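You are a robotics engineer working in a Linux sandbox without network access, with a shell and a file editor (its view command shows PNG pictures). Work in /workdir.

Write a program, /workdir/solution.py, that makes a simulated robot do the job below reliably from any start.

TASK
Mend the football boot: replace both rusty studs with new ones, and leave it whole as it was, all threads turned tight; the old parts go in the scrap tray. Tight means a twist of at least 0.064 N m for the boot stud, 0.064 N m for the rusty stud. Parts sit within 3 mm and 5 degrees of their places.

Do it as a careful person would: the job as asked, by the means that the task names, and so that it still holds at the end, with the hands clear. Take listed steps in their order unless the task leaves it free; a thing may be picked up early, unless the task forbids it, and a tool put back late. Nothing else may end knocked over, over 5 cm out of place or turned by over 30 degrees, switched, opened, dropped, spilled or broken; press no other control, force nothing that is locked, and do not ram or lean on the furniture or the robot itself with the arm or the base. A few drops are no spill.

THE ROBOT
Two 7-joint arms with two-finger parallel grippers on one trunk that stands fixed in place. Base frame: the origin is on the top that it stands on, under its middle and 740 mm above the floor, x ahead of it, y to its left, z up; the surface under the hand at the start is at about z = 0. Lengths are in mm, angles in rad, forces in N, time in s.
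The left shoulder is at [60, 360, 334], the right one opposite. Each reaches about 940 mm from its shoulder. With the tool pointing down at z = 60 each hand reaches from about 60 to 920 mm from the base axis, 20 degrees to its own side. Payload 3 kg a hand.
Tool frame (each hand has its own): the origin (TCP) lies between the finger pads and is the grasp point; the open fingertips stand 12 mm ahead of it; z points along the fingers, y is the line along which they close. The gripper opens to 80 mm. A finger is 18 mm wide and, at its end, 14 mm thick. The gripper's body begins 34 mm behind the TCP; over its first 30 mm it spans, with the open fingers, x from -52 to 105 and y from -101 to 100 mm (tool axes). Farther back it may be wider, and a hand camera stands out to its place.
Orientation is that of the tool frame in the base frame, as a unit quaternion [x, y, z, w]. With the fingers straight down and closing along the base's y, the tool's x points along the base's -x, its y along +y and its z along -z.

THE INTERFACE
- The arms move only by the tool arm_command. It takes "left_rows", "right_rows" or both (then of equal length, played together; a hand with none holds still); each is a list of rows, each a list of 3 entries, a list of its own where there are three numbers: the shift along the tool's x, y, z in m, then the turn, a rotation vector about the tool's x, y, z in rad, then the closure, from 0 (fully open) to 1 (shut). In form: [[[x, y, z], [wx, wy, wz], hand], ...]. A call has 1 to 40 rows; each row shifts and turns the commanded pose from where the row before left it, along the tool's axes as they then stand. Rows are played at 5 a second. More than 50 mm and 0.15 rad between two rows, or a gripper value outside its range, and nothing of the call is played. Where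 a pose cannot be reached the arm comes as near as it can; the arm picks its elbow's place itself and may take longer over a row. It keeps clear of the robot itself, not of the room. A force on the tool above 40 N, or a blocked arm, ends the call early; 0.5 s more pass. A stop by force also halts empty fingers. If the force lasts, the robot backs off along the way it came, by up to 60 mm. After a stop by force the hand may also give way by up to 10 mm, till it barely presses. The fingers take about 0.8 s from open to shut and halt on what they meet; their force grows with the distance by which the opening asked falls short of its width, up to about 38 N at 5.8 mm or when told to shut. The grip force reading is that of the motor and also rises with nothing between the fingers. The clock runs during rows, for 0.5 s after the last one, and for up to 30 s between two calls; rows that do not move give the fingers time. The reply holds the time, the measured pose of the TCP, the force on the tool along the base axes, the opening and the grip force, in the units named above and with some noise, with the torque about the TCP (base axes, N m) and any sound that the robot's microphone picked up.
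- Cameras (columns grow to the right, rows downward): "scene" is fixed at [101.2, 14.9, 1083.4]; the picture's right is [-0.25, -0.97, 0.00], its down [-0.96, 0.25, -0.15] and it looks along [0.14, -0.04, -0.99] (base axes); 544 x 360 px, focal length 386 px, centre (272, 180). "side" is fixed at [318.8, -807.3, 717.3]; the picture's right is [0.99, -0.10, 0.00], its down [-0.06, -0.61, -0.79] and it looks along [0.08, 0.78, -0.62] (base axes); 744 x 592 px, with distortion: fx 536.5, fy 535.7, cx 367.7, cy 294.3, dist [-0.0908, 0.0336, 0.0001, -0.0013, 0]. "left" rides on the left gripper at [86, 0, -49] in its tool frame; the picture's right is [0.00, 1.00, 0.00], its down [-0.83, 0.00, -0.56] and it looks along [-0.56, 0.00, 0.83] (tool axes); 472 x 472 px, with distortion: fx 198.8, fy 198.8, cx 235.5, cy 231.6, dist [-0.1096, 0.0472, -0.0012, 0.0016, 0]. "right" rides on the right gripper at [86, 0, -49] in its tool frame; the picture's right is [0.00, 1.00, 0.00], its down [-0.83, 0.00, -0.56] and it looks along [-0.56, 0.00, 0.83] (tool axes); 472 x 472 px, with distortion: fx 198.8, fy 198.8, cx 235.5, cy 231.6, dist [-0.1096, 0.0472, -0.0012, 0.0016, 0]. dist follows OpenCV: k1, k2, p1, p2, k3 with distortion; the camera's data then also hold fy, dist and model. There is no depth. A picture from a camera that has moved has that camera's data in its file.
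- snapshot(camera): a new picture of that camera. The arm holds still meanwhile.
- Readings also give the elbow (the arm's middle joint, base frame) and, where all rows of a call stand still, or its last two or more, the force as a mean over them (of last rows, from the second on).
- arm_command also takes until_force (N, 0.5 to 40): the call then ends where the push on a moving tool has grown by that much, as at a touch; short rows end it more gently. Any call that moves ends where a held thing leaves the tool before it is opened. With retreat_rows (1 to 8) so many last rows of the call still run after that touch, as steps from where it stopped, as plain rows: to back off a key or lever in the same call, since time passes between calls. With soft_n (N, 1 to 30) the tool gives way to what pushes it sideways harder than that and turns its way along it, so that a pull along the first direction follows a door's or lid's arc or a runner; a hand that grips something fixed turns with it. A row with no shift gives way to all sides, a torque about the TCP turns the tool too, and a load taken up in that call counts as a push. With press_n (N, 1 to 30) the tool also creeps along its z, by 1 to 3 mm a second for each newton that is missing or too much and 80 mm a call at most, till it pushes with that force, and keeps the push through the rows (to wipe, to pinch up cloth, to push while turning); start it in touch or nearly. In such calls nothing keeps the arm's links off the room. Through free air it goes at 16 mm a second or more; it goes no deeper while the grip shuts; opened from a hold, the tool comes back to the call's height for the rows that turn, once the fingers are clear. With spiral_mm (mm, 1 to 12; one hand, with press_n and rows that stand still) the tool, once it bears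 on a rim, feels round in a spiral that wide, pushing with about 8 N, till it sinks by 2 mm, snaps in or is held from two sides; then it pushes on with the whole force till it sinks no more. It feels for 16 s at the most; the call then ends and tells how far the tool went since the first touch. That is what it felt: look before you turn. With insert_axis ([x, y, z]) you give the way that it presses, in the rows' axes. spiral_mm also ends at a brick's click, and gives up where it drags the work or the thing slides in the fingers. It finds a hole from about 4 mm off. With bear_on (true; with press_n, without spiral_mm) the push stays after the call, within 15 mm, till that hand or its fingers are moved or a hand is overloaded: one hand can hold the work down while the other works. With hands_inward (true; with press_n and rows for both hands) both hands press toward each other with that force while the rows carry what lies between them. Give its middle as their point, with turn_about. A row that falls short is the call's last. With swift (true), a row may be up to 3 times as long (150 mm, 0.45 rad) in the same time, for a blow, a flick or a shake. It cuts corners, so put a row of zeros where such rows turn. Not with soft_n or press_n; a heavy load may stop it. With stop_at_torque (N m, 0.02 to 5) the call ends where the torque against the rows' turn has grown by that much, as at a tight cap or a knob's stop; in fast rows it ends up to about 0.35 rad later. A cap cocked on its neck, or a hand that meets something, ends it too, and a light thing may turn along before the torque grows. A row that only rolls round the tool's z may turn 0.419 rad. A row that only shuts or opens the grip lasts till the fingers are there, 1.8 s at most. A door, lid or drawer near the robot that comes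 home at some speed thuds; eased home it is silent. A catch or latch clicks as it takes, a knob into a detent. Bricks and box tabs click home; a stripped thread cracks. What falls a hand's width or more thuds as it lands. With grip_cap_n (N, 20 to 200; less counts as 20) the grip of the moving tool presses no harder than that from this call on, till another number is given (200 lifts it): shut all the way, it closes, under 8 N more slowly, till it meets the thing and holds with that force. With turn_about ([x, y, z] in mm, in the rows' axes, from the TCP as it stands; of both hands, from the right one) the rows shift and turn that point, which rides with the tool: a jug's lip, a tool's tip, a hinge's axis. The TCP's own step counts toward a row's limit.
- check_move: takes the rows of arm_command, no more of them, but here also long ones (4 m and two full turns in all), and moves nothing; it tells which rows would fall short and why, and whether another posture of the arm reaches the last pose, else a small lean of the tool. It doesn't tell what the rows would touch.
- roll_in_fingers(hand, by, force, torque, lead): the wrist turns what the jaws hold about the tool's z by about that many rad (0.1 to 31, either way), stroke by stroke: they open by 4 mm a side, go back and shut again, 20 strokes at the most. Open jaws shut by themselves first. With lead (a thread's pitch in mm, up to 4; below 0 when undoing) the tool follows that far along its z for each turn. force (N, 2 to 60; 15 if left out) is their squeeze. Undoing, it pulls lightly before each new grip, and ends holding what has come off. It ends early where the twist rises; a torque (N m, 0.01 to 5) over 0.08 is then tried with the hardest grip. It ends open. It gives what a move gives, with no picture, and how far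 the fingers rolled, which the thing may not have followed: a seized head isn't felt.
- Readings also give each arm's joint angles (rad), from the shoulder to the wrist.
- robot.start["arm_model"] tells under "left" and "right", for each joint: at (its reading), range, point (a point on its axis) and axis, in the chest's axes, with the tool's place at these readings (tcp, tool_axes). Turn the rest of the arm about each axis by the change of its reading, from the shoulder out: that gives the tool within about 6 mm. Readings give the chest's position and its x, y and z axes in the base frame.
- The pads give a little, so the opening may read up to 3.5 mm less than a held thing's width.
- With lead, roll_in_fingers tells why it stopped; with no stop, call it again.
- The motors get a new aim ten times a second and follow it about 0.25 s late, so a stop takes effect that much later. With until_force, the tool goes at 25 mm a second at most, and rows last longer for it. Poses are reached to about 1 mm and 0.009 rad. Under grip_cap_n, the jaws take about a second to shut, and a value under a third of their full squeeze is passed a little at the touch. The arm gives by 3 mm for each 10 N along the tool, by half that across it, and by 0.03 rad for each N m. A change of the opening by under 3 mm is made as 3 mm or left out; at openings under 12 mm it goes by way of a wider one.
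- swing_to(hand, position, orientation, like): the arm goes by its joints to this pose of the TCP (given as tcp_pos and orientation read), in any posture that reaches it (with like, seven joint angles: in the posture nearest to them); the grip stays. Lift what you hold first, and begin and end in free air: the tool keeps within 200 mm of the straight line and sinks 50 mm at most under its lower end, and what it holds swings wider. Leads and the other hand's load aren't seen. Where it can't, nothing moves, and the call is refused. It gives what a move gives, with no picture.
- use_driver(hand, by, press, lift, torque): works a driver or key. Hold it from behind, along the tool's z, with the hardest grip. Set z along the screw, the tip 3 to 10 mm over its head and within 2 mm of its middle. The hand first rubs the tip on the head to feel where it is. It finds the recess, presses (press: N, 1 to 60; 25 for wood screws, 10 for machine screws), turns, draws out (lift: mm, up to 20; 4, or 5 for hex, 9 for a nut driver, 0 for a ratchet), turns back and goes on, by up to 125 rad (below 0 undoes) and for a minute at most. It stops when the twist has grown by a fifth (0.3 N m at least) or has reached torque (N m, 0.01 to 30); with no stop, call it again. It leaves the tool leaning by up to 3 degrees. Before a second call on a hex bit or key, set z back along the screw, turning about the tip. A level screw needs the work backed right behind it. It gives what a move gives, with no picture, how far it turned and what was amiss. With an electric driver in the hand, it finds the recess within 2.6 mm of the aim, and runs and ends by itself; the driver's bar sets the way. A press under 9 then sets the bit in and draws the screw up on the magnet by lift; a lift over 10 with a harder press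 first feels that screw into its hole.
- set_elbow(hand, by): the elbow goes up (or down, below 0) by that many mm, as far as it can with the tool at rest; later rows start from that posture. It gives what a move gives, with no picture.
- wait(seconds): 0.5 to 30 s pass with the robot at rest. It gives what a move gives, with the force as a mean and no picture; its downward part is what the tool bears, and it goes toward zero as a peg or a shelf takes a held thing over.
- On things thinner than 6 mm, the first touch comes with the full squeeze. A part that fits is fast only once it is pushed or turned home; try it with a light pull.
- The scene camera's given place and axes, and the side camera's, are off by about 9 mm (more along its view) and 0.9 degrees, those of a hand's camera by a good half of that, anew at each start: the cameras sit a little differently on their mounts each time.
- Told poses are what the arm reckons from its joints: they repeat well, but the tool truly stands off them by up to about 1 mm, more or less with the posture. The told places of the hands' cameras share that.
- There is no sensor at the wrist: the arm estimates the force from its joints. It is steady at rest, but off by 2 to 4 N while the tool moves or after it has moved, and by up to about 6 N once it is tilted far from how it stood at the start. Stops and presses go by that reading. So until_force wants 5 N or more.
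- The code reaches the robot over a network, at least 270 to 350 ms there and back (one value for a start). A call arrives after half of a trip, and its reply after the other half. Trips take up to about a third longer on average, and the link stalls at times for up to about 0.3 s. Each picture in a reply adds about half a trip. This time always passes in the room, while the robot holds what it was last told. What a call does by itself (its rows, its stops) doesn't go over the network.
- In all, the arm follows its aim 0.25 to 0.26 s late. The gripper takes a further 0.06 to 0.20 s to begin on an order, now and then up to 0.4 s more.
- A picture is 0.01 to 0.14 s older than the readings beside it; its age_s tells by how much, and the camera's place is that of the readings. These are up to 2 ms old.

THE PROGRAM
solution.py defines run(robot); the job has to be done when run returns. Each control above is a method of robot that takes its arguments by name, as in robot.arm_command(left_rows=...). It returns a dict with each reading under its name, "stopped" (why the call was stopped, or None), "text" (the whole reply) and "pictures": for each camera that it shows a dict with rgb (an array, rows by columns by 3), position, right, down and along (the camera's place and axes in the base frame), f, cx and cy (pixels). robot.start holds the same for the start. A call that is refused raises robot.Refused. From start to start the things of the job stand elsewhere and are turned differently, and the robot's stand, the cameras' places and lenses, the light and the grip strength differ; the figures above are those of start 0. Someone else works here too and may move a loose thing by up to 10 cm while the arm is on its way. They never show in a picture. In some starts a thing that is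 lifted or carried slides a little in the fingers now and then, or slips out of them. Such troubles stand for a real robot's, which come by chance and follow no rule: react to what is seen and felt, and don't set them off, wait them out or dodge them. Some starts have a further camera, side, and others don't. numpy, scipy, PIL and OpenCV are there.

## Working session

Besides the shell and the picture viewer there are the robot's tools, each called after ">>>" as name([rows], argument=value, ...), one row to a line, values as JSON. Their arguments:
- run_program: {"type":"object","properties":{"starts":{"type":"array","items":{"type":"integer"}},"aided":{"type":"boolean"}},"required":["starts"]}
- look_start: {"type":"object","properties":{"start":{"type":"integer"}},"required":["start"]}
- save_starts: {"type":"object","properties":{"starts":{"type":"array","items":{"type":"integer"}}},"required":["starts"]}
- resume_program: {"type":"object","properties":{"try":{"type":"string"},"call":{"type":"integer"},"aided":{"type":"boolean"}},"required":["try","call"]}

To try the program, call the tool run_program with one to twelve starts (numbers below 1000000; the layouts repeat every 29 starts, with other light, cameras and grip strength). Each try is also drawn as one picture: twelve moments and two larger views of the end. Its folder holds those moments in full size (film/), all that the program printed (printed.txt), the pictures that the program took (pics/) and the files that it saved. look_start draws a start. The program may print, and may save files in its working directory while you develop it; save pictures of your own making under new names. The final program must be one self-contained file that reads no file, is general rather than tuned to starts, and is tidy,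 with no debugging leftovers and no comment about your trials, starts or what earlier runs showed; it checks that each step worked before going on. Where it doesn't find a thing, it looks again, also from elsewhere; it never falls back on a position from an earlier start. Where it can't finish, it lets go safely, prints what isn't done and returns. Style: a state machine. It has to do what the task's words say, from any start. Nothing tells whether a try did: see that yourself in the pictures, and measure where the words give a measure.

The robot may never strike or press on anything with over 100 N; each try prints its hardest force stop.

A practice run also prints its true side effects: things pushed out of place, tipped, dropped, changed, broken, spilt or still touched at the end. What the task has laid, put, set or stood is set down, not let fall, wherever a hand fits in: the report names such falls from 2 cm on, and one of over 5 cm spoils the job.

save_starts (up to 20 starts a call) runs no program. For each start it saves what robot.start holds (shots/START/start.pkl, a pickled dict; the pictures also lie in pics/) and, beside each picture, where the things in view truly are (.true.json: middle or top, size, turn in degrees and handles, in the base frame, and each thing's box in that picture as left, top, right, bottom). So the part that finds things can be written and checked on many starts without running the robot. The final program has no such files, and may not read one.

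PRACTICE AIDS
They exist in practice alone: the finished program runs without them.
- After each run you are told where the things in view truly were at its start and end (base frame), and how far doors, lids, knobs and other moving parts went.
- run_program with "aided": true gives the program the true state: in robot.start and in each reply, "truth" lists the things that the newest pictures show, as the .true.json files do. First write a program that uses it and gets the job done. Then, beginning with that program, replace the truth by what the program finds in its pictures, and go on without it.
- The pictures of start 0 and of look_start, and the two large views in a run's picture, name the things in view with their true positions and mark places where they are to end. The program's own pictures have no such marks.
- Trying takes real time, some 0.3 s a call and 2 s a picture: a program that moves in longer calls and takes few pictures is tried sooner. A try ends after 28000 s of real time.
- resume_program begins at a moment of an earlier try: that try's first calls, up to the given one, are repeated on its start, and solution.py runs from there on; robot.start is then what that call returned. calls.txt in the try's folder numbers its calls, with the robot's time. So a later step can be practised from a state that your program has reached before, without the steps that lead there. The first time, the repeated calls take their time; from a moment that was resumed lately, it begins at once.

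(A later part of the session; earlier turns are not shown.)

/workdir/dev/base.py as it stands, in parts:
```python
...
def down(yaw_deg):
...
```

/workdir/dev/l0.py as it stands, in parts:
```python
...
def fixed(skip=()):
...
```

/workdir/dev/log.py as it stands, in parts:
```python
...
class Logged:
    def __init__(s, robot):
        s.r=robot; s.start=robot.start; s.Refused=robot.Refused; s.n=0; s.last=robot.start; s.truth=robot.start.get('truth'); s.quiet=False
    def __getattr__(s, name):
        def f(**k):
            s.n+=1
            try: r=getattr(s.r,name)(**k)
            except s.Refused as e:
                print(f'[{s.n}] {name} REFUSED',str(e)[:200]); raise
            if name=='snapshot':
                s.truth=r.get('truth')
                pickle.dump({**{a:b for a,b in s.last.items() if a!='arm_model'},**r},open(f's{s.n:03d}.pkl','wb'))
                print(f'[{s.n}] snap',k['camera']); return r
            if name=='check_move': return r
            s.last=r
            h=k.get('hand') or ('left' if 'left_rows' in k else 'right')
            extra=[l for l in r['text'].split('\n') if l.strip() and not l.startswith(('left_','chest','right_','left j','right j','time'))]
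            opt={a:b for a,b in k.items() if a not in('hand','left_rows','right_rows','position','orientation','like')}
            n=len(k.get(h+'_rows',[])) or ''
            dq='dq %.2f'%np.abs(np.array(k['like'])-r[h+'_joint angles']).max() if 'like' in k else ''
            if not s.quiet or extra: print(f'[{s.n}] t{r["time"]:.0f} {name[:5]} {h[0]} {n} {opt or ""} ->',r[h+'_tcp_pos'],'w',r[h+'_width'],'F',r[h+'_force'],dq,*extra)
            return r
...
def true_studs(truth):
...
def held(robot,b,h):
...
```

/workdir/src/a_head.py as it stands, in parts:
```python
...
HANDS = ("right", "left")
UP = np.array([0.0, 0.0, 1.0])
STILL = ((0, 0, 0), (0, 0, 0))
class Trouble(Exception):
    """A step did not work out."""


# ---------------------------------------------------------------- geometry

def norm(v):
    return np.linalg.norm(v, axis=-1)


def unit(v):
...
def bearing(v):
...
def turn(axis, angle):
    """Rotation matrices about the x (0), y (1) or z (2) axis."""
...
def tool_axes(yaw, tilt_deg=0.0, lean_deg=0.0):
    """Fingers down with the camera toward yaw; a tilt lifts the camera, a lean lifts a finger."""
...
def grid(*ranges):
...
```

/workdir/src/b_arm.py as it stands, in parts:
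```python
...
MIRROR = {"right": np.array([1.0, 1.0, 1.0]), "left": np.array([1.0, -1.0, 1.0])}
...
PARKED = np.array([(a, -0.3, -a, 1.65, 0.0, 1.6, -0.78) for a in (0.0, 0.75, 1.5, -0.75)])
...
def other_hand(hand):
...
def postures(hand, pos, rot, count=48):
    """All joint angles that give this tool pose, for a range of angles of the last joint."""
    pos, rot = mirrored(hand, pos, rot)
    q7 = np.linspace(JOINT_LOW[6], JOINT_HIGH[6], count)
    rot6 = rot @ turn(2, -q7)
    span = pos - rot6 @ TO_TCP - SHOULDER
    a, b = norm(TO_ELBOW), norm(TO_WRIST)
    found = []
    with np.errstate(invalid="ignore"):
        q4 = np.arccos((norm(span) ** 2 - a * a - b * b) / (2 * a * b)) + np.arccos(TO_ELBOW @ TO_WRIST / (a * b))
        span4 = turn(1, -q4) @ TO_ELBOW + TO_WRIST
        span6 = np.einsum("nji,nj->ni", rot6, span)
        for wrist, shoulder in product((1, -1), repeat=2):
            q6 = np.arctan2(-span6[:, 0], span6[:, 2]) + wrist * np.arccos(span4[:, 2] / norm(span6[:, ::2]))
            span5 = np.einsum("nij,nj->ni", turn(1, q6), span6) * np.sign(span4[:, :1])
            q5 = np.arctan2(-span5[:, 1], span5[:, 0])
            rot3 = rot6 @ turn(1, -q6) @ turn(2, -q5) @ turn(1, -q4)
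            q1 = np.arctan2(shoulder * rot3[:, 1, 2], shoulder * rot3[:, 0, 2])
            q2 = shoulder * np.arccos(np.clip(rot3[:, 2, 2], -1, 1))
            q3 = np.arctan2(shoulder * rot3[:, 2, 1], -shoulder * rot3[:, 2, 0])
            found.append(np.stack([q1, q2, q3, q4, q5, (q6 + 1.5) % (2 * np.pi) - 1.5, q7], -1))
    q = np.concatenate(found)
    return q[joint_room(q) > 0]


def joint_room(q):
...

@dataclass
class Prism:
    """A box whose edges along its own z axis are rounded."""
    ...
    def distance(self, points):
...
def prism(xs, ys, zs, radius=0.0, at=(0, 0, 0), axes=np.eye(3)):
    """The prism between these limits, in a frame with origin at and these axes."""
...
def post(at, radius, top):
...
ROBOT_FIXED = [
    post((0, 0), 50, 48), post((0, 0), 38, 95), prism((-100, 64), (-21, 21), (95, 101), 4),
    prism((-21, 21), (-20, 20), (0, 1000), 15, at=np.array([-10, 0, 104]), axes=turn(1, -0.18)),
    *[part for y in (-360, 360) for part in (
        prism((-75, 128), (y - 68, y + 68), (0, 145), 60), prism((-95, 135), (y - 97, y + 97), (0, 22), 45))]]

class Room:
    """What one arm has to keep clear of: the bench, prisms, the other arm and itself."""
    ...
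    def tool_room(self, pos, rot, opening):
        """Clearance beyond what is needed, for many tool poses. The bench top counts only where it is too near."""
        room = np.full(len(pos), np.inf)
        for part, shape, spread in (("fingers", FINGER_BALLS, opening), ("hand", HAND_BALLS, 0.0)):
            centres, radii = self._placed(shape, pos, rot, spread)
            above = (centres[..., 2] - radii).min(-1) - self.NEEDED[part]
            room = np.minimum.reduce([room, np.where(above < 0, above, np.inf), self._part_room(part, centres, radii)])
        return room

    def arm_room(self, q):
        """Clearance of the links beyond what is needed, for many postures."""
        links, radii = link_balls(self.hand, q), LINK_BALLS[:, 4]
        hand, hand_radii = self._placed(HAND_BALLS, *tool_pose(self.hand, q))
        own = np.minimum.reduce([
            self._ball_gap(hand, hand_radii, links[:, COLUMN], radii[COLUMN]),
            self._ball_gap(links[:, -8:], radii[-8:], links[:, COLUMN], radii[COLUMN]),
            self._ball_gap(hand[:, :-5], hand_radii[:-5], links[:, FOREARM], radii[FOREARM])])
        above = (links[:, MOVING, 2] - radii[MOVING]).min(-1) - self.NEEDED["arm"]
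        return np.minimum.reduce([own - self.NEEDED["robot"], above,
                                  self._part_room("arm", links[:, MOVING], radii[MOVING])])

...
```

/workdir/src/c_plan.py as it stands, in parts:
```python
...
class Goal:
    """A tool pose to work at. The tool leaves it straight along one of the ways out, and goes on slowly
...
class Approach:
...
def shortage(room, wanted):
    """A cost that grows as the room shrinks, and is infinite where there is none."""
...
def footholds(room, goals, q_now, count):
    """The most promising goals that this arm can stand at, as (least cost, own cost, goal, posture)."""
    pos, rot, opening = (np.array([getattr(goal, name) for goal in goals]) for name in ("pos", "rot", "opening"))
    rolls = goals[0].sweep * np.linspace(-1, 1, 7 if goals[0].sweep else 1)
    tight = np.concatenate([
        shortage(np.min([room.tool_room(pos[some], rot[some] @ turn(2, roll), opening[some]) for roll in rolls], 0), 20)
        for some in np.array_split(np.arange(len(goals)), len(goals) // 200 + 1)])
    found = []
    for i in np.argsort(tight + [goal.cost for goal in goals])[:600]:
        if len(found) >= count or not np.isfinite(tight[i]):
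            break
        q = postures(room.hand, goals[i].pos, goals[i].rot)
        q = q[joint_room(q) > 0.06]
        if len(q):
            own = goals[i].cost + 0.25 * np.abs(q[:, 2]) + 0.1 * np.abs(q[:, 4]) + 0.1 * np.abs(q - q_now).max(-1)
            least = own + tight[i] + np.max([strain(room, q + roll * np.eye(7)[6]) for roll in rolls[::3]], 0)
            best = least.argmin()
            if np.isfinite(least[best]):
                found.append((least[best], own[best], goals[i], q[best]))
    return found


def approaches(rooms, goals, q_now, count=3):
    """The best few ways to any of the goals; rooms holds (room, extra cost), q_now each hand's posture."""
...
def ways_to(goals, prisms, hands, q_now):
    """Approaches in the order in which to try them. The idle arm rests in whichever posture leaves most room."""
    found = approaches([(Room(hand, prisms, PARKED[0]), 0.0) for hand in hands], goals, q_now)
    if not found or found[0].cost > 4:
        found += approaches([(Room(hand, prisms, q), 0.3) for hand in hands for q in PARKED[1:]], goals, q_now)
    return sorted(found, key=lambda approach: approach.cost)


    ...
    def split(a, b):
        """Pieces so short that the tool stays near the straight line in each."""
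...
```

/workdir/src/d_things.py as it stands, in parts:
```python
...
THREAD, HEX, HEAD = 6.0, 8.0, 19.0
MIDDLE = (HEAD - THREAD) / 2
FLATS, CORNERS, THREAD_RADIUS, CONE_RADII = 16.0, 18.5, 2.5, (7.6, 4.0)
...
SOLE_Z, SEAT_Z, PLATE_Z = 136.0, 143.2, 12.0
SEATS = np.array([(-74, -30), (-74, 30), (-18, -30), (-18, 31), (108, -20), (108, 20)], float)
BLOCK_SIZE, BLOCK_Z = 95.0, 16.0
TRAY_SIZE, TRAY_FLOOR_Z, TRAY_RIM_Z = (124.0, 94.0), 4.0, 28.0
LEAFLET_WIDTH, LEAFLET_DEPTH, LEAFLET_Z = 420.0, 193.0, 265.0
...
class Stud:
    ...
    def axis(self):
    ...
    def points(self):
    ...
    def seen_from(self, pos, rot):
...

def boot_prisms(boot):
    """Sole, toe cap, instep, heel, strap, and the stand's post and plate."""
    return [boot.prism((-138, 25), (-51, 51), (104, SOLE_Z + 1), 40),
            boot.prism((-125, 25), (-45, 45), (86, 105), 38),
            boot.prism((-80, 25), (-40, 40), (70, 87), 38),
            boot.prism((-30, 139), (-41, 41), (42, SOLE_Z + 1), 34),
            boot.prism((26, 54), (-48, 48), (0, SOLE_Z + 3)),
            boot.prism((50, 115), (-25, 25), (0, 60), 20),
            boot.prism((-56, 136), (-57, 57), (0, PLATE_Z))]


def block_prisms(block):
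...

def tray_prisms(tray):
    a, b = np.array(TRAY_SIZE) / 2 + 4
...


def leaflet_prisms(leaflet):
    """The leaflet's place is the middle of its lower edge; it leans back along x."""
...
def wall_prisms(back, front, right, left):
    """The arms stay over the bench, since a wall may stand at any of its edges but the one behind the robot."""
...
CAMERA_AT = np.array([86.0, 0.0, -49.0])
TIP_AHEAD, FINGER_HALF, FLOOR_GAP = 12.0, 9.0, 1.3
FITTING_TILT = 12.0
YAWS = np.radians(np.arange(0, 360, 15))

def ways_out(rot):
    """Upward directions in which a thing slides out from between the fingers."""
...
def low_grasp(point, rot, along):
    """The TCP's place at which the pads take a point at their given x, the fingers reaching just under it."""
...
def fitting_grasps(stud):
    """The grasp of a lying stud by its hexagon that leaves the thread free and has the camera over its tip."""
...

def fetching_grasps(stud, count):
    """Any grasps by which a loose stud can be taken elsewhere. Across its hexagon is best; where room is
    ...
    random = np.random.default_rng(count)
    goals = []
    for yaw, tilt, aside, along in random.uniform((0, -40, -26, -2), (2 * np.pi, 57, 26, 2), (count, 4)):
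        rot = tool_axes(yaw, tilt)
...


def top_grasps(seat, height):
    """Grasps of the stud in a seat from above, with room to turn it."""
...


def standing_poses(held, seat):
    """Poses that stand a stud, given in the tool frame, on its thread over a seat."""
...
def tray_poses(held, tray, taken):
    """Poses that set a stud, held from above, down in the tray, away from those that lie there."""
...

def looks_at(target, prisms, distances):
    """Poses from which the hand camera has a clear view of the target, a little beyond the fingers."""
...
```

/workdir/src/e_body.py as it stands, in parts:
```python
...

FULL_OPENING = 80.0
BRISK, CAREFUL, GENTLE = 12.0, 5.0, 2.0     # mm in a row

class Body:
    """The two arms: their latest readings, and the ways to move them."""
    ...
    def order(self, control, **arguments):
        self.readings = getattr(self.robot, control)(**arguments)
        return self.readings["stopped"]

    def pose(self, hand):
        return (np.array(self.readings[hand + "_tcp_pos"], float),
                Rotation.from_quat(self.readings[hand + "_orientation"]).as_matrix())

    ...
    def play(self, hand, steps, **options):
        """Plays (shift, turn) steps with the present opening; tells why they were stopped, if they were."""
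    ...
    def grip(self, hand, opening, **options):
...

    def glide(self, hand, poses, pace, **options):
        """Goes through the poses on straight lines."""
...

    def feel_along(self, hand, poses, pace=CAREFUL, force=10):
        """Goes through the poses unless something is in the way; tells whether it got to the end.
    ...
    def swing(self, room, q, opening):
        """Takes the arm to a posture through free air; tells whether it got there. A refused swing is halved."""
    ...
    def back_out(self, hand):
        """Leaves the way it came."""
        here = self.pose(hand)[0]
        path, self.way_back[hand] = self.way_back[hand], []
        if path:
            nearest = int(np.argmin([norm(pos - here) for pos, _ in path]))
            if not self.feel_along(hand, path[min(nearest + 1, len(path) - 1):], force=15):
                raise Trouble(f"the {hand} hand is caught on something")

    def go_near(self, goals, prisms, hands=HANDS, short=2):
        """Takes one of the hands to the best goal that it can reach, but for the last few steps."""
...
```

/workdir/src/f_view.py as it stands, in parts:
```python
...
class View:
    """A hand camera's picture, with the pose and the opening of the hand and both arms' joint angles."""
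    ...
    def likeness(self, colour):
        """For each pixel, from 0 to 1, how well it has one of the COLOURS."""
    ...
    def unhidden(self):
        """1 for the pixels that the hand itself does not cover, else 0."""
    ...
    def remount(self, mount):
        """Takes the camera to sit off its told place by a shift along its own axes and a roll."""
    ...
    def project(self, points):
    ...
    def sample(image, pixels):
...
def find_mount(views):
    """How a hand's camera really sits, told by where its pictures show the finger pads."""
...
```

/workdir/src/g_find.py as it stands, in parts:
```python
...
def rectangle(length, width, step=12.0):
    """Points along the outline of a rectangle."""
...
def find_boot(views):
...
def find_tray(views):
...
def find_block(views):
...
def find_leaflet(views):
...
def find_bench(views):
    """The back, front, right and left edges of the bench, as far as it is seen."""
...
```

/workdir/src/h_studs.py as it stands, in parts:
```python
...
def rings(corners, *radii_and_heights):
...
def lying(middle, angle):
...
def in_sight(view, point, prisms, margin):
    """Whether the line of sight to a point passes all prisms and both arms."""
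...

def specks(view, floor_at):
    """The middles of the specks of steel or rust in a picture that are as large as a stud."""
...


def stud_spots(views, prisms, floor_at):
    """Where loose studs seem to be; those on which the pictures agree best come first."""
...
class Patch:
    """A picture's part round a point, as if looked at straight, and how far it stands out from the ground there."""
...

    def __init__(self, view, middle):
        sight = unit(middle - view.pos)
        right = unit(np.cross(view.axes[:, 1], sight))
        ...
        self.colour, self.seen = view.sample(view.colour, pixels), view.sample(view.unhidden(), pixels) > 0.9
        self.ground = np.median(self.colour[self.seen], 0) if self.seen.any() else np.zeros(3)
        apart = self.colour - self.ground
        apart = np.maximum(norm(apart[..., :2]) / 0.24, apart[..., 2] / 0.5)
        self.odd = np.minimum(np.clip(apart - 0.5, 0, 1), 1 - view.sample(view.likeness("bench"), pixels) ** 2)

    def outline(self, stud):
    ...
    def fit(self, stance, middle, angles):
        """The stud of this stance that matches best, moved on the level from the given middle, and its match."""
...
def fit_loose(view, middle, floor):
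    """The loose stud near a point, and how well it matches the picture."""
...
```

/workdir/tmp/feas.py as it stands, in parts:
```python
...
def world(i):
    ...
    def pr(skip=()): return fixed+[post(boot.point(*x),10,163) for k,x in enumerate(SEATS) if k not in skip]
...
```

```bash
cd /workdir; python3 - <<'E'
s=open('src/d_things.py').read()
s=s.replace('''    return [boot.prism((-138, 25), (-51, 51), (104, SOLE_Z + 1), 40),
            boot.prism((-125, 25), (-45, 45), (86, 105), 38),
            boot.prism((-80, 25), (-40, 40), (70, 87), 38),
            boot.prism((-30, 139), (-41, 41), (42, SOLE_Z + 1), 34),''','''    return [boot.prism((-138, 25), (-42, 42), (104, SOLE_Z + 1), 42),
            boot.prism((-120, 35), (-50, 50), (104, SOLE_Z + 1), 50),
            boot.prism((-125, 25), (-45, 45), (86, 105), 45),
            boot.prism((-80, 25), (-40, 40), (70, 87), 38),
            boot.prism((-30, 139), (-40, 40), (42, SOLE_Z + 1), 39),''')
s=s.replace("(0, -40, -26, -2), (2 * np.pi, 57, 26, 2)","(0, -48, -26, -2), (2 * np.pi, 62, 26, 2)")
open('src/d_things.py','w').write(s)
s=open('src/b_arm.py').read()
s=s.replace('''        prism((-75, 128), (y - 68, y + 68), (0, 145), 60), prism((-95, 135), (y - 97, y + 97), (0, 22), 45))]]''','''        prism((-75, 128), (y - 68, y + 68), (0, 70), 60), prism((-75, 120), (y - 60, y + 60), (0, 145), 58),
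        prism((-95, 135), (y - 97, y + 97), (0, 22), 45))]]''')
open('src/b_arm.py','w').write(s)
E
cat > tmp/hard.py <<'E'
import sys; args=sys.argv[1:]; sys.argv=sys.argv[:1]
exec(open('/workdir/tmp/feas.py').read())
for arg in args:
    i,k=map(int,arg.split(':')); boot,tray,leaf,studs,pr=world(i); s=studs[k]; P=pr()+[studs[1-k].prism()]
    G=fetching_grasps(s,30000); pos,rot,op=(np.array([getattr(g,n) for g in G]) for n in('pos','rot','opening'))
    for h in HANDS:
        room=Room(h,P,PARKED[0]); r=np.concatenate([room.tool_room(pos[j:j+300],rot[j:j+300],op[j:j+300]) for j in range(0,len(G),300)])
        print(arg,h,'n>0',(r>0).sum(),'n>-3',(r>-3).sum())
        for j in np.argsort(-r)[:8]:
            q=postures(h,pos[j],rot[j]); q=q[joint_room(q)>0.06]
            print('   %.1f y%.0f t%.0f o%.0f c%.1f'%(r[j],np.degrees(bearing(rot[j][:,0])),np.degrees(np.arcsin(rot[j][2,0])),op[j],G[j].cost),'arm',[Room(h,P,x).arm_room(q).max().round(1) for x in PARKED] if len(q) else None)
E
export OMP_NUM_THREADS=1; python3 tmp/hard.py 3:0 > tmp/f0.txt & python3 tmp/hard.py 6:0 > tmp/f1.txt; wait; cat tmp/f0.txt tmp/f1.txt | sed 's/np.float64//g'
```

```text
3:0 right n>0 44 n>-3 142
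   3.7 y-100 t-19 o47 c3.5 arm None
   3.3 y-98 t-27 o36 c3.2 arm None
   3.1 y-99 t-28 o36 c3.3 arm None
   3.0 y-101 t-27 o36 c3.3 arm None
   2.9 y-98 t-26 o36 c2.9 arm None
   2.7 y-101 t-26 o36 c3.1 arm None
   2.5 y-103 t-32 o58 c4.0 arm [(-12.1), (-12.1), (-12.1), (-12.1)]
   2.4 y-100 t-24 o36 c3.1 arm None
3:0 left n>0 11 n>-3 106
   3.7 y-100 t-19 o47 c3.5 arm [(-2.5), (-3.0), (-10.0), (-16.0)]
   2.0 y-180 t-14 o62 c4.0 arm [(-8.3), (9.7), (5.2), (-19.7)]
   1.5 y80 t18 o76 c5.1 arm [(-12.2), (-12.2), (-17.9), (-23.9)]
   1.2 y80 t23 o76 c5.1 arm [(-23.5), (-23.5), (-26.6), (-23.5)]
   1.1 y-171 t-32 o71 c5.3 arm [(-16.7), (-16.7), (-16.7), (-16.7)]
   1.0 y-167 t-30 o72 c5.2 arm [(-11.4), (-11.4), (-11.4), (-11.4)]
   0.6 y-176 t-12 o65 c4.1 arm [(-4.0), (12.1), (6.2), (-21.7)]
   0.5 y-167 t-29 o75 c5.4 arm [(-15.4), (-15.4), (-15.4), (-15.4)]
6:0 right n>0 27 n>-3 173
   0.7 y-154 t55 o76 c6.3 arm [(16.1), (16.1), (16.1), (16.1)]
   0.7 y-164 t57 o34 c4.4 arm [(6.0), (6.0), (6.0), (6.0)]
   0.7 y-160 t58 o35 c4.4 arm [(9.6), (9.6), (9.6), (9.6)]
   0.7 y-161 t59 o56 c5.6 arm [(-0.3), (-0.3), (-0.3), (-0.3)]
   0.7 y-162 t59 o45 c5.0 arm [(3.2), (3.2), (3.2), (3.2)]
   0.7 y-164 t59 o72 c6.3 arm [(-8.1), (-8.1), (-8.1), (-8.1)]
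   0.7 y-162 t60 o58 c5.5 arm [(-5.7), (-5.7), (-5.7), (-5.7)]
   0.7 y-165 t60 o47 c5.0 arm [(-7.0), (-7.0), (-7.0), (-7.0)]
6:0 left n>0 27 n>-3 173
   0.7 y-154 t55 o76 c6.3 arm [(16.1), (16.1), (16.1), (16.1)]
   0.7 y-164 t57 o34 c4.4 arm [(6.0), (6.0), (6.0), (6.0)]
   0.7 y-160 t58 o35 c4.4 arm [(9.6), (9.6), (9.6), (9.6)]
   0.7 y-161 t59 o56 c5.6 arm [(-0.3), (-0.3), (-0.3), (-0.3)]
   0.7 y-162 t59 o45 c5.0 arm [(3.2), (3.2), (3.2), (3.2)]
   0.7 y-164 t59 o72 c6.3 arm [(-8.1), (-8.1), (-8.1), (-8.1)]
   0.7 y-162 t60 o58 c5.5 arm [(-5.7), (-5.7), (-5.7), (-5.7)]
   0.7 y-165 t60 o47 c5.0 arm [(-7.0), (-7.0), (-7.0), (-7.0)]
```

```bash
cd /workdir; python3 - <<'E'
s=open('src/d_things.py').read()
a=s.index('def fetching_grasps'); b=s.index('def top_grasps')
s=s[:a]+'''def fetching_grasps(stud, room):
    """Any grasps by which a loose stud can be taken elsewhere. Across its hexagon is best; where room is
    short the hand stands off to a side, and a finger sweeps the stud to the middle."""
    def grasp(yaw, tilt, aside, along):
        rot = tool_axes(yaw, tilt)
        endwise = abs(rot[:, 1] @ stud.axis)
        pos = low_grasp(stud.pos + 5.5 * stud.axis, rot, along - np.clip(FINGER_HALF * rot[2, 0], -4.2, 4.2))
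        cost = (1.5 * endwise + 3 * endwise * np.sqrt(max(1 - endwise ** 2, 0))
                + abs(tilt) / 40 + abs(aside) / 12 + abs(along) / 4)
        return Goal(pos + aside * rot[:, 1], rot, cost, 28 + 8 * endwise + 1.7 * abs(aside), ways_out(rot))

    random = np.random.default_rng(0)
    low, high = (-np.pi, -48, -25, -2), (np.pi, 60, 25, 2)
    samples, found = random.uniform(low, high, (1200, 4)), []
    samples[::2, 2] = 0
    for _ in range(4):
        goals = [grasp(*sample) for sample in samples]
        gaps = room.goal_room(goals)
        found += [goal for goal, gap in zip(goals, gaps) if gap > 0]
        if len(found) > 250:
            break
        best = samples[np.argsort(-gaps)[:150]]
        samples = (best.repeat(6, 0) + random.normal(0, (0.1, 4, 4, 0.7), (900, 4))).clip(low, high)
    return found


'''+s[b:]
s=s.replace("@dataclass\nclass Stud:","@dataclass(eq=False)\nclass Stud:")
s=s.replace('''def boot_prisms(boot):''','''@dataclass(eq=False)
class Seat:
    """A threaded hole of the sole. Its stud is "good", "rusty", "standing" loose in it, or "missing"."""
    pos: np.ndarray
    stud: str

    def prism(self):
        return post(self.pos, 10, SEAT_Z + {"missing": 0, "standing": THREAD + HEAD}.get(self.stud, HEAD + 1))


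def boot_prisms(boot):''')
s=s.replace('''def looks_at(target''','''def overlooks(x, y, z):
    """Poses with the hand camera at this place, looking straight down."""
    rots = [(tool_axes(yaw, 34), abs(yaw - np.pi) / 2) for yaw in YAWS[6:19:2]]
    return [Goal(np.array([x, y, z]) - rot @ CAMERA_AT, rot, cost, FULL_OPENING, standoff=0) for rot, cost in rots]


def looks_at(target''')
s=s.replace("FITTING_TILT = 12.0\n","FULL_OPENING, FITTING_TILT = 80.0, 12.0\n")
open('src/d_things.py','w').write(s)

s=open('src/b_arm.py').read()
s=s.replace('''    def arm_room(self, q):''','''    def goal_room(self, goals, roll=0.0):
        pos, rot, opening = (np.array([getattr(goal, name) for goal in goals]) for name in ("pos", "rot", "opening"))
        return np.concatenate([self.tool_room(pos[some], rot[some] @ turn(2, roll), opening[some])
                               for some in np.array_split(np.arange(len(goals)), len(goals) // 200 + 1)])

    def arm_room(self, q):''')
open('src/b_arm.py','w').write(s)
s=open('src/c_plan.py').read()
a=s.index('    pos, rot, opening = (np.array([getattr'); b=s.index('    found = []\n    for i in np.argsort(tight')
s=s[:a]+'''    rolls = goals[0].sweep * np.linspace(-1, 1, 7 if goals[0].sweep else 1)
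    tight = shortage(np.min([room.goal_room(goals, roll) for roll in rolls], 0), 20)
'''+s[b:]
s=s.replace('''    found = approaches([(Room(hand, prisms, PARKED[0]), 0.0) for hand in hands], goals, q_now)
''','''    if not goals:
        return []
    found = approaches([(Room(hand, prisms, PARKED[0]), 0.0) for hand in hands], goals, q_now)
''')
open('src/c_plan.py','w').write(s)

s=open('src/a_head.py').read()
s=s.replace('''    """A step did not work out."""
''','''    """A step did not work out."""


class NoWay(Trouble):
    """No hand can get to a place."""
''')
open('src/a_head.py','w').write(s)

s=open('src/e_body.py').read()
s=s.replace('''FULL_OPENING = 80.0
''','')
s=s.replace('''        self.readings = getattr(self.robot, control)(**arguments)
        return''','''        self.readings = getattr(self.robot, control)(**arguments)
        for hand in HANDS:
            if self.opening[hand] == 0 and self.width(hand) < 9:
                self.opening[hand] = 20.0
                raise Trouble(f"the {hand} hand has lost its stud")
        return''')
a=s.index('    def go_near')
s=s[:a]+'''    def plan(self, goals, prisms, hands=HANDS):
        return ways_to(goals, prisms, hands, {hand: self.q(hand) for hand in HANDS})

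    def withdraw(self):
        for hand in HANDS:
            self.back_out(hand)

    def go_near(self, approaches, short=0):
        """Follows the first of the approaches that works, but for its last few steps."""
        self.withdraw()
        for approach in approaches:
            room, opening = approach.room, approach.goal.opening
            hand, other = room.hand, other_hand(room.hand)
            if not self.swing(Room(other, room.prisms, self.q(hand)), room.other_q, self.width(other)):
                continue
            if self.opening[hand] > 0 and abs(self.opening[hand] - opening) > 1:
                self.grip(hand, opening)
            if not self.swing(room, approach.q, opening):
                continue
            path = approach.path[:max(len(approach.path) - short, 1)]
            self.way_back[hand] = approach.path[::-1]
            if len(path) == 1 or self.feel_along(hand, path[1:]):
                return hand, approach.goal
            self.back_out(hand)
        raise NoWay("there is no way to get there")
'''
s=s.replace('''        path, self.way_back[hand] = self.way_back[hand], []
        if path:
            nearest = int(np.argmin([norm(pos - here) for pos, _ in path]))
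            if not self.feel_along(hand, path[min(nearest + 1, len(path) - 1):], force=15):
                raise Trouble(f"the {hand} hand is caught on something")
''','''        path = self.way_back[hand]
        if len(path) > 1:
            nearest = int(np.argmin([norm(pos - here) for pos, _ in path]))
            if not self.feel_along(hand, path[min(nearest + 1, len(path) - 1):], force=15):
                raise Trouble(f"the {hand} hand is caught on something")
        self.way_back[hand] = []

    def amend(self, hand, shift, spin=np.eye(3)):
        """Moves the end of the present approach, and the steps next to it; gives the steps that are left to go."""
        end = self.way_back[hand][0][0]
        for i, (pos, rot) in enumerate(self.way_back[hand][:3]):
            self.way_back[hand][i] = (end + shift + spin @ (pos - end), spin @ rot)
        return self.way_back[hand][2::-1]
''')
open('src/e_body.py','w').write(s)

s=open('src/h_studs.py').read()
s=s.replace('''    def __init__(self, view, middle):
        sight''','''    def __init__(self, view, middle, colour=None):
        sight''')
s=s.replace('''        self.ground = np.median(self.colour[self.seen], 0) if self.seen.any() else np.zeros(3)
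        apart = self.colour - self.ground
        apart = np.maximum(norm(apart[..., :2]) / 0.24, apart[..., 2] / 0.5)
        self.odd = np.minimum(np.clip(apart - 0.5, 0, 1), 1 - view.sample(view.likeness("bench"), pixels) ** 2)
''','''        if colour:
            self.odd = view.sample(view.likeness(colour), pixels)
        else:
            apart = self.colour - (np.median(self.colour[self.seen], 0) if self.seen.any() else 0)
            apart = np.maximum(norm(apart[..., :2]) / 0.24, apart[..., 2] / 0.5)
            self.odd = np.minimum(np.clip(apart - 0.5, 0, 1), 1 - view.sample(view.likeness("bench"), pixels) ** 2)
''')
s=s.replace('''def specks(view''','''def coverage(views, colour, points):
    """How much of what the pictures show of these points has the colour, from 0 to 1."""
    seen = [view.sample(view.unhidden(), view.project(points)) for view in views]
    like = [view.sample(view.likeness(colour), view.project(points)) for view in views]
    return np.sum(np.multiply(seen, like)) / (np.sum(seen) + 1e-6)


def specks(view''')
open('src/h_studs.py','w').write(s)
E
cat > src/i_job.py <<'E'


# ---------------------------------------------------------------- the job

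GOOD_MATCH = 0.6
PITCH, TIGHT = 0.8, 0.14                    # mm in a turn, N m
FULL_TURNS = 28.0                           # rad that a stud turns at least before it is home
OVERLOOKS = [((340, 260, 420), (170, 100, 420), (450, 60, 420)),
             ((280, 440, 420), (130, 190, 400), (320, 10, 440), (520, 330, 440))]
UNEXPLORED = [prism((170, 2000), (-2000, 2000), (0, LEAFLET_Z))] + wall_prisms(-330, 760, -700, 700)


class Job:
    """The state machine. Each state is a method that does a step, checks it and returns the next state."""

    def __init__(self, robot):
        self.robot, self.body, self.mounts = robot, Body(robot), {}
        self.boot = self.tray = self.block = None
        self.fixed, self.seats = [], []
        self.loose, self.spots, self.searches = [], [], 0     # studs seen from close by, and from afar only
        self.scrap, self.astray = [], 0                       # rusty studs in the tray, and on their way to it
        self.hand = self.held = self.seat = None              # held is given in the tool frame

    # ------------------------------------------------------------ what is where

    def prisms(self, *without):
        if not self.boot:
            return UNEXPLORED
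        return self.fixed + tray_prisms(self.tray) + [
            thing.prism() for thing in self.seats + self.loose if thing not in without]

    def seats_with(self, stud):
        return [seat for seat in self.seats if seat.stud == stud]

    def floor_at(self, point):
        """The height of what a loose thing at this place lies on."""
        low = np.array([point[0], point[1], 1.0])
        bases = [(boot_prisms(self.boot)[-1], PLATE_Z), (tray_floor(self.tray), TRAY_FLOOR_Z)]
        bases += [(block_prisms(self.block)[0], BLOCK_Z)] if self.block else []
        return max([top for base, top in bases if base.distance(low) < 0], default=0.0)

    def look(self, hand):
        picture = self.robot.snapshot(camera=hand)["pictures"][hand]
        view = View(picture, hand, self.body.pose(hand), self.body.width(hand), {h: self.body.q(h) for h in HANDS})
        view.remount(self.mounts.get(hand, np.zeros(4)))
        return view

    def go_near(self, goals, without=(), hands=HANDS, short=0):
        self.body.withdraw()
        return self.body.go_near(self.body.plan(goals, self.prisms(*without), hands), short)

    def look_at(self, target, distances, hands=HANDS):
        hand, _ = self.go_near(looks_at(target, self.prisms() + ROBOT_FIXED, distances), hands=hands)
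        return self.look(hand)

    def look_round(self, places):
        """Pictures from high over the bench, each hand taking its own side."""
        views = []
        for hand, place in product(HANDS, places):
            try:
                self.go_near(overlooks(*place * MIRROR[other_hand(hand)]), hands=[hand])
            except NoWay:
                continue
            views.append(self.look(hand))
        return views

    def find_tray_again(self, hands=HANDS):
        for distances in ((260, 320, 380), (420, 360)):
            tray, score = find_tray([self.look_at(self.tray.pos + TRAY_RIM_Z * UP, distances, hands)])
            if score > 0.45:
                self.scrap = [tray.pos + (spot - self.tray.pos) for spot in self.scrap]
                self.tray = tray
                return
        raise Trouble("the scrap tray is not to be seen")

    def note_spots(self, views):
        hiding = self.fixed[:len(boot_prisms(self.boot))] + [seat.prism() for seat in self.seats]
        hiding += [p for p in self.fixed if p.centre[2] > 100] + tray_prisms(self.tray)
        self.spots = [spot for spot in stud_spots(views, hiding, self.floor_at)
                      if tray_floor(self.tray).distance(spot * [1, 1, 0]) > 0]

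    # ------------------------------------------------------------ the states

    def survey(self):
        """Finds the boot, the tray and all that is in the way."""
        views = []
        for places in OVERLOOKS:
            views += self.look_round(places)
            for hand in HANDS:
                own = [view for view in views if view.hand == hand]
                if own:
                    self.mounts[hand], _ = find_mount(own[:3])
            for view in views:
                view.remount(self.mounts[view.hand])
            (boot, boot_score), (tray, tray_score) = find_boot(views), find_tray(views)
            places = [boot.point(x, y, SEAT_Z) for x, y in SEATS]
            rust = [coverage(views, "brown", place + rings(6, (3, 6), (3, 12))) for place in places]
            if boot_score > 0.35 and tray_score > 0.35 and sorted(rust)[-2] > 0.4:
                break
        else:
            raise Trouble("the boot with its rusty studs and the scrap tray are not to be seen")
        (block, block_score), (leaflet, leaflet_score) = find_block(views), find_leaflet(views)
        self.boot, self.tray, self.block = boot, tray, block if block_score > 0.5 else None
        self.fixed = (boot_prisms(boot) + wall_prisms(*find_bench(views)) + (block_prisms(block) if self.block else [])
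                      + (leaflet_prisms(leaflet) if leaflet_score > 0.5 else []))
        self.seats = [Seat(place, "rusty" if share >= sorted(rust)[-2] else "good") for place, share in zip(places, rust)]
        self.note_spots(views)
        return self.choose

    def choose(self):
        """Old studs out first, then new ones in. A new stud is stood in the seat that is easiest to get at,
        and handed on from there as long as another seat is empty."""
        missing, standing = self.seats_with("missing"), self.seats_with("standing")
        if self.astray:
            return self.pick
        if self.seats_with("rusty"):
            self.seat = self.seats_with("rusty")[0]
            return self.unscrew
        if standing:
            self.seat = standing[0]
            return self.unscrew if missing and self.seat is self.door else self.tighten
        return self.pick if missing else self.check

    def unscrew(self):
        """Takes the stud out of a seat."""
        seat, body = self.seat, self.body
        rusty, height = seat.stud == "rusty", 14.0 if seat.stud == "rusty" else 18.0
        self.held = Stud(np.array([0, 0, 14.0]), tool_axes(0), rusty)
        goals = tray_poses(self.held, self.tray, self.scrap) if rusty else top_grasps(self.seats_with("missing")[0].pos, 20)
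        able = [hand for hand in HANDS if body.plan(goals, self.prisms(), [hand])]
        try:
            hand, _ = self.go_near(top_grasps(seat.pos, height), [seat], able, short=2)
        except NoWay:
            hand, _ = self.go_near(top_grasps(seat.pos, height), [seat], short=2)
        self.hand, self.held = hand, None
        shift = self.centre_on(hand, seat) if rusty else np.zeros(3)
        if not body.feel_along(hand, body.amend(hand, shift), GENTLE, 8):
            raise Trouble("the fingers do not get round the stud")
        for _ in range(5):
            if "come off" in (body.roll(hand, by=-25 if rusty else -4, lead=-PITCH) or ""):
                break
        else:
            raise Trouble("the stud does not come off")
        seat.stud, self.astray = "missing", self.astray + rusty
        body.grip(hand, 0)
        self.held = Stud(np.array([0, 0, 14.0]), tool_axes(0), rusty)
        body.back_out(hand)
        return self.discard if rusty else self.insert

    def centre_on(self, hand, seat):
        """Measures a seat's place by its rusty stud. A hand camera judges best across the fingers,
        so it looks from two sides. Tells how far the place was off."""
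        pos, rot = self.body.pose(hand)
        across, offsets = [], []
        for roll in (-0.8, 0.8):
            self.body.glide(hand, [(pos, rot @ turn(2, roll))], BRISK)
            view, middle = self.look(hand), seat.pos + MIDDLE * UP
            stud, match = Patch(view, middle, "brown").fit(upright, middle, (0, 0.5))
            if match < GOOD_MATCH:
                raise Trouble("the rusty stud is not to be made out")
            across.append(unit(np.cross(stud.middle - view.pos, UP))[:2])
            offsets.append(across[-1] @ (stud.pos - seat.pos)[:2])
        shift = np.append(np.linalg.solve(across, offsets), 0)
        seat.pos = seat.pos + shift
        self.body.glide(hand, [(pos, rot)], BRISK)
        return shift

    def discard(self):
        """Sets the rusty stud down in the tray."""
        hand, body = self.hand, self.body
        for _ in range(4):
            try:
                _, goal = self.go_near(tray_poses(self.held, self.tray, self.scrap), hands=[hand], short=4)
            except NoWay:
                return self.set_down
            length, width = TRAY_SIZE
            inside = np.array([self.tray.point(x, y, TRAY_FLOOR_Z) for x, y in rectangle(length - 20, width - 20)])
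            if coverage([self.look(hand)], "red", inside) > 0.85 and self.lower(hand, goal):
                self.scrap.append(body.pose(hand)[0] * [1, 1, 0])
                self.let_go(goal.opening)
                self.astray -= 1
                return self.choose
            self.find_tray_again([hand])
        raise Trouble("the rusty stud cannot be set down in the tray")

    def lower(self, hand, goal):
        """Lowers what the hand holds till it touches; tells whether that is where it should be."""
        body = self.body
        here = body.pose(hand)[0]
        steps = [pose for pose in body.way_back[hand][:0:-1] if norm(pose[0] - goal.pos) < norm(here - goal.pos) + 1]
        if not body.feel_along(hand, steps, force=8):
            return False
        body.feel_along(hand, [(goal.pos - 8 * UP, goal.rot)], TOUCHING, 6)
        return norm(body.pose(hand)[0] - goal.pos) < 8

    def let_go(self, opening):
        self.body.grip(self.hand, opening)
        self.held = None
        self.body.back_out(self.hand)

    def search(self):
        """Looks for loose studs again, each time from elsewhere."""
        views = self.look_round(OVERLOOKS[self.searches % 2])
        self.searches += 1
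        for x, y in ((-90, 90), (70, 90), (70, -90), (-90, -90)) if self.searches % 3 == 0 else ():
            try:
                views.append(self.look_at(self.boot.point(x, y), (260, 320)))
            except NoWay:
                continue
        tray, score = find_tray(views)
        self.tray, self.loose = tray if score > 0.35 else self.tray, []
        self.note_spots(views)
        return self.choose

    def inspect(self, spot):
        """Looks at a place from close by and notes the loose studs round it."""
        view = self.look_at(spot, (140, 180, 230, 290))
        near = [speck for speck in specks(view, self.floor_at) if norm(speck - spot) < 110]
        self.loose = [stud for stud in self.loose if norm(stud.middle - spot) > 18]
        for point in [spot] + near:
            if all(norm(point - stud.middle) > 15 for stud in self.loose) and in_sight(view, point, self.fixed, 0):
                stud, match = fit_loose(view, point, self.floor_at(point))
                if match > GOOD_MATCH and tray_floor(self.tray).distance(point * [1, 1, 0]) > 0:
                    self.loose.append(stud)
        self.spots = [other for other in self.spots if all(norm(other - stud.middle) > 18 for stud in self.loose)]

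    def wanted_studs(self):
        rusty = self.astray > 0
        needed = self.astray or len(self.seats_with("missing"))
        while self.spots and sum(stud.rusty == rusty for stud in self.loose) < needed:
            try:
                self.inspect(self.spots.pop(0))
            except NoWay:
                continue
        return [stud for stud in self.loose if stud.rusty == rusty]

    def grasps(self, studs):
        """Approaches to loose studs: those that allow fitting one at once if any is easy, else those to fetch one."""
        self.body.withdraw()
        fitting, fetching = [], []
        for stud in studs:
            if not stud.rusty and abs(stud.axis[2]) < 0.5:
                fitting += self.body.plan(noted(fitting_grasps(stud), (stud, True)), self.prisms(stud))
        fitting = [approach for approach in fitting if approach.cost < 3.5]
        for stud in studs if not fitting else ():
            goals = [goal for hand in HANDS for goal in fetching_grasps(stud, Room(hand, self.prisms(stud), PARKED[0]))]
            fetching += self.body.plan(noted(goals, (stud, False)), self.prisms(stud))
        return sorted(fitting + fetching, key=lambda approach: approach.cost)

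    def pick(self):
        """Takes up a loose stud."""
        body, studs = self.body, self.wanted_studs()
        if not studs:
            if self.searches >= 6:
                raise Trouble("a loose stud is not to be found")
            return self.search
        hand, goal = body.go_near(self.grasps(studs), short=2)
        stud, fitting = goal.note
        view, shift = self.look(hand), np.zeros(3)
        if in_sight(view, stud.middle, self.fixed, 0):
            again, match = fit_loose(view, stud.middle, self.floor_at(stud.middle))
            if match < 0.45 or norm(again.middle - stud.middle) > 7:
                self.inspect(stud.middle)
                return self.choose
            shift = goal.rot[:, 1] * (goal.rot[:, 1] @ (again.middle - stud.middle))
        self.loose.remove(stud)
        self.spots.insert(0, stud.middle)
        if not body.feel_along(hand, body.amend(hand, shift), GENTLE, 8):
            raise Trouble("the fingers do not get round the stud")
        width = body.grip(hand, 0)
        self.hand, self.held = hand, stud.seen_from(*body.pose(hand))
        self.held.pos[1] = -MIDDLE * self.held.axis[1]
        self.pick_height = body.pose(hand)[0][2] - self.floor_at(stud.middle)
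        self.pick_tilt = np.degrees(np.arcsin(goal.rot[2, 0]))
        body.back_out(hand)
        self.spots.pop(0)
        if fitting and width < CORNERS + 0.5:
            return self.insert
        return self.discard if stud.rusty else self.set_down

    def set_down(self):
        """Lays the held stud on an open part of the bench, where it is easy to take up again."""
        hand, prisms = self.hand, self.prisms()
        spots = grid(np.arange(200, 561, 40), np.arange(-560, 561, 40), (0,))
        high = np.min([p.distance(spots + 60 * UP) for p in prisms + ROBOT_FIXED if p.centre[2] > 20], 0)
        low = np.min([p.distance(spots) for p in prisms], 0)
        merit = np.minimum(high, 190) + np.minimum(low, 100) - norm(spots - [330, 0, 0]) / 10
        goals = []
        for _ in range(4):
            spot = spots[merit.argmax()]
            merit[norm(spots - spot) < 120] = -np.inf
            trials = [goal for yaw in YAWS[::2] for goal in noted(fitting_grasps(lying(spot + FLATS / 2 * UP, yaw)), yaw)]
            holds = [hold for h in HANDS for hold in footholds(Room(h, prisms, PARKED[0]), trials, PARKED[0], 12)]
            for yaw in YAWS:
                rot = tool_axes(yaw, self.pick_tilt)
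                if abs(rot[2] @ self.held.axis) > 0.7:
                    rot = tool_axes(yaw, 42 if self.pick_tilt < 6 else -28)
                ease = [min([4.0] + [least for least, _, goal, _ in holds
                                     if np.cos(goal.note - bearing(rot @ self.held.axis) - off) > 0.95])
                        for off in (-0.5, 0, 0.5)]
                lowest = max(-(self.held.points() @ rot[2]).min(), TIP_AHEAD * -rot[2, 2] + FINGER_HALF * abs(rot[2, 0]))
                goals.append(Goal(spot + (lowest + FLOOR_GAP) * UP, rot, np.mean(ease), 36.0))
        _, goal = self.go_near(goals, hands=[hand], short=1)
        if not self.lower(hand, goal):
            raise Trouble("something is in the way of setting the stud down")
        self.spots.insert(0, goal.pos * [1, 1, 0] + FLATS / 2 * UP)
        self.let_go(goal.opening)
        self.inspect(self.spots.pop(0))
        return self.choose

    def insert(self):
        """Stands the held stud in an empty seat."""
        hand, body = self.hand, self.body
        from_above = self.held.axis[2] < -0.7
        seats = [seat for seat in self.seats_with("missing") if not (from_above and seat is self.seat)] or [self.seat]
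        goals = [goal for seat in seats for goal in noted(standing_poses(self.held, seat.pos), seat)]
        _, goal = self.go_near(goals, hands=[hand], short=1)
        seat = goal.note
        if not self.lower(hand, goal):
            raise Trouble("the stud does not come to rest on its seat")
        rot = body.pose(hand)[1]
        body.play(hand, [STILL] * 3, press_n=6, spiral_mm=5, insert_axis=(-UP @ rot).tolist())
        body.amend(hand, (body.pose(hand)[0] - goal.pos) * [1, 1, 0])
        seat.stud, self.door = "standing", None if from_above else seat
        self.let_go(goal.opening)
        return self.choose

    def tighten(self):
        """Screws a standing stud home."""
        seat, body = self.seat, self.body
        hand, goal = self.go_near(top_grasps(seat.pos, 17.0), [seat], short=2)
        if not body.feel_along(hand, body.amend(hand, np.zeros(3)), GENTLE, 8):
            raise Trouble("the fingers do not get round the stud")
        turned = 0.0
        for _ in range(6):
            stopped = body.roll(hand, by=25, lead=PITCH, torque=TIGHT) or ""
            rolled = abs(body.readings["fingers rolled"])
            turned += rolled
            if "torque" in stopped and rolled < 1.0:
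                break
        else:
            raise Trouble("the stud does not get tight")
        body.grip(hand, goal.opening)
        body.back_out(hand)
        if turned < FULL_TURNS:
            raise Trouble("the stud jams before it is home")
        seat.stud = "good"
        return self.choose

    def check(self):
        self.look_at(self.boot.pos + SEAT_Z * UP, (220, 280))
        self.look_at(self.tray.pos + TRAY_RIM_Z * UP, (160, 220, 280))
        return None

    def park(self):
        self.body.withdraw()
        for hand in HANDS:
            self.body.swing(Room(hand, self.prisms(), self.body.q(other_hand(hand))), PARKED[0], self.body.width(hand))


def noted(goals, note):
    for goal in goals:
        goal.note = note
    return goals
E
python3 - <<'E'
s=open('/workdir/src/d_things.py').read()
s=s.replace('''def tray_prisms(tray):''','''def tray_floor(tray):
    a, b = np.array(TRAY_SIZE) / 2
    return tray.prism((-a, a), (-b, b), (-TRAY_FLOOR_Z, TRAY_FLOOR_Z))


def tray_prisms(tray):''')
open('/workdir/src/d_things.py','w').write(s)
s=open('/workdir/src/e_body.py').read()
s=s.replace("BRISK, CAREFUL, GENTLE = 12.0, 5.0, 2.0 ","BRISK, CAREFUL, GENTLE, TOUCHING = 12.0, 5.0, 2.0, 1.0 ")
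s=s.replace('''    def glide(self''','''    def roll(self, hand, **options):
        """Turns the stud between the fingers; tells why that stopped, if it did."""
        stopped = self.order("roll_in_fingers", hand=hand, force=15, **options)
        self.opening[hand] = max(self.width(hand), 1.0)
        return stopped

    def glide(self''')
open('/workdir/src/e_body.py','w').write(s)
E
cat > dev/drun.py <<'E'

# ======== dev run
import traceback
def tstuds(robot): return true_studs(robot.truth or [])
def near_true(robot,p):
    S=tstuds(robot)
    return min(S,key=lambda s:norm(s.middle-p)) if S else None
def run(robot):
    robot=Logged(robot); job=Job(robot); state=job.survey; n=0
    g=globals(); fl=g['fit_loose']
    def fit2(view,middle,floor):
        s,m=fl(view,middle,floor); t=near_true(robot,s.middle)
        print('  fit %.2f'%m,s.middle.round(),'ax',s.axis.round(1),'rusty' if s.rusty else '','' if t is None else 'err %s tool %s ang %.0f'%((s.middle-t.middle).round(1),((s.middle-t.middle)@view.pose[1]).round(1),np.degrees(np.arccos(min(1,abs(s.axis@t.axis))))))
        return s,m
    g['fit_loose']=fit2
    gn=job.body.go_near
    def gn2(A,short=0):
        h,goal=gn(A,short); a=[a for a in A if a.goal is goal and a.room.hand==h][0]
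        print('  near',h[0],'#%d/%d c%.1f'%([x is a for x in A].index(True),len(A),a.cost),goal.pos.round(),'y%.0f t%.0f o%.0f n%d'%(np.degrees(bearing(goal.rot[:,0])),np.degrees(np.arcsin(goal.rot[2,0])),goal.opening,len(a.path)))
        return h,goal
    job.body.go_near=gn2
    bo=job.body.back_out
    def bo2(h):
        had=len(job.body.way_back[h])>1; bo(h)
        if had and job.held is not None and h==job.hand and robot.truth:
            job.look(h); t=near_true(robot,job.body.pose(h)[0]).seen_from(*job.body.pose(h))
            print('  held',job.held.pos.round(1),job.held.axis.round(2),'true',t.pos.round(1),t.axis.round(2),'w',job.body.width(h))
    job.body.back_out=bo2
    while state and n<40:
        n+=1; print('##',state.__name__,'call',robot.n,'t%.0f'%job.body.readings['time'])
        try:
            was=state.__name__; state=state()
            if was in('survey','unscrew') and robot.truth: print('  seats',[(s.stud,(s.pos-near_true(robot,s.pos+6*UP).pos)[:2].round(1).tolist(),s.pos.round(1).tolist()) for s in job.seats if s.stud!='good'],'spots',[s.round().tolist() for s in job.spots[:4]],job.mounts)
        except Trouble as e:
            print('TROUBLE',e); break
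        except Exception:
            traceback.print_exc(); break
    if state is None: job.park()
E
python3 - <<'E'
s=open('/workdir/dev/log.py').read()
s=s.replace("s.quiet=False","s.quiet=True")
s=s.replace("print(f'[{s.n}] snap',k['camera']); return r","return r")
s=s.replace("            if not s.quiet or extra: print","            if not s.quiet or extra or r['stopped']: print")
open('/workdir/dev/log.py','w').write(s)
E
dev/b.sh src/[a-y]_*.py dev/log.py dev/drun.py
```

```text
1579 solution.py
```

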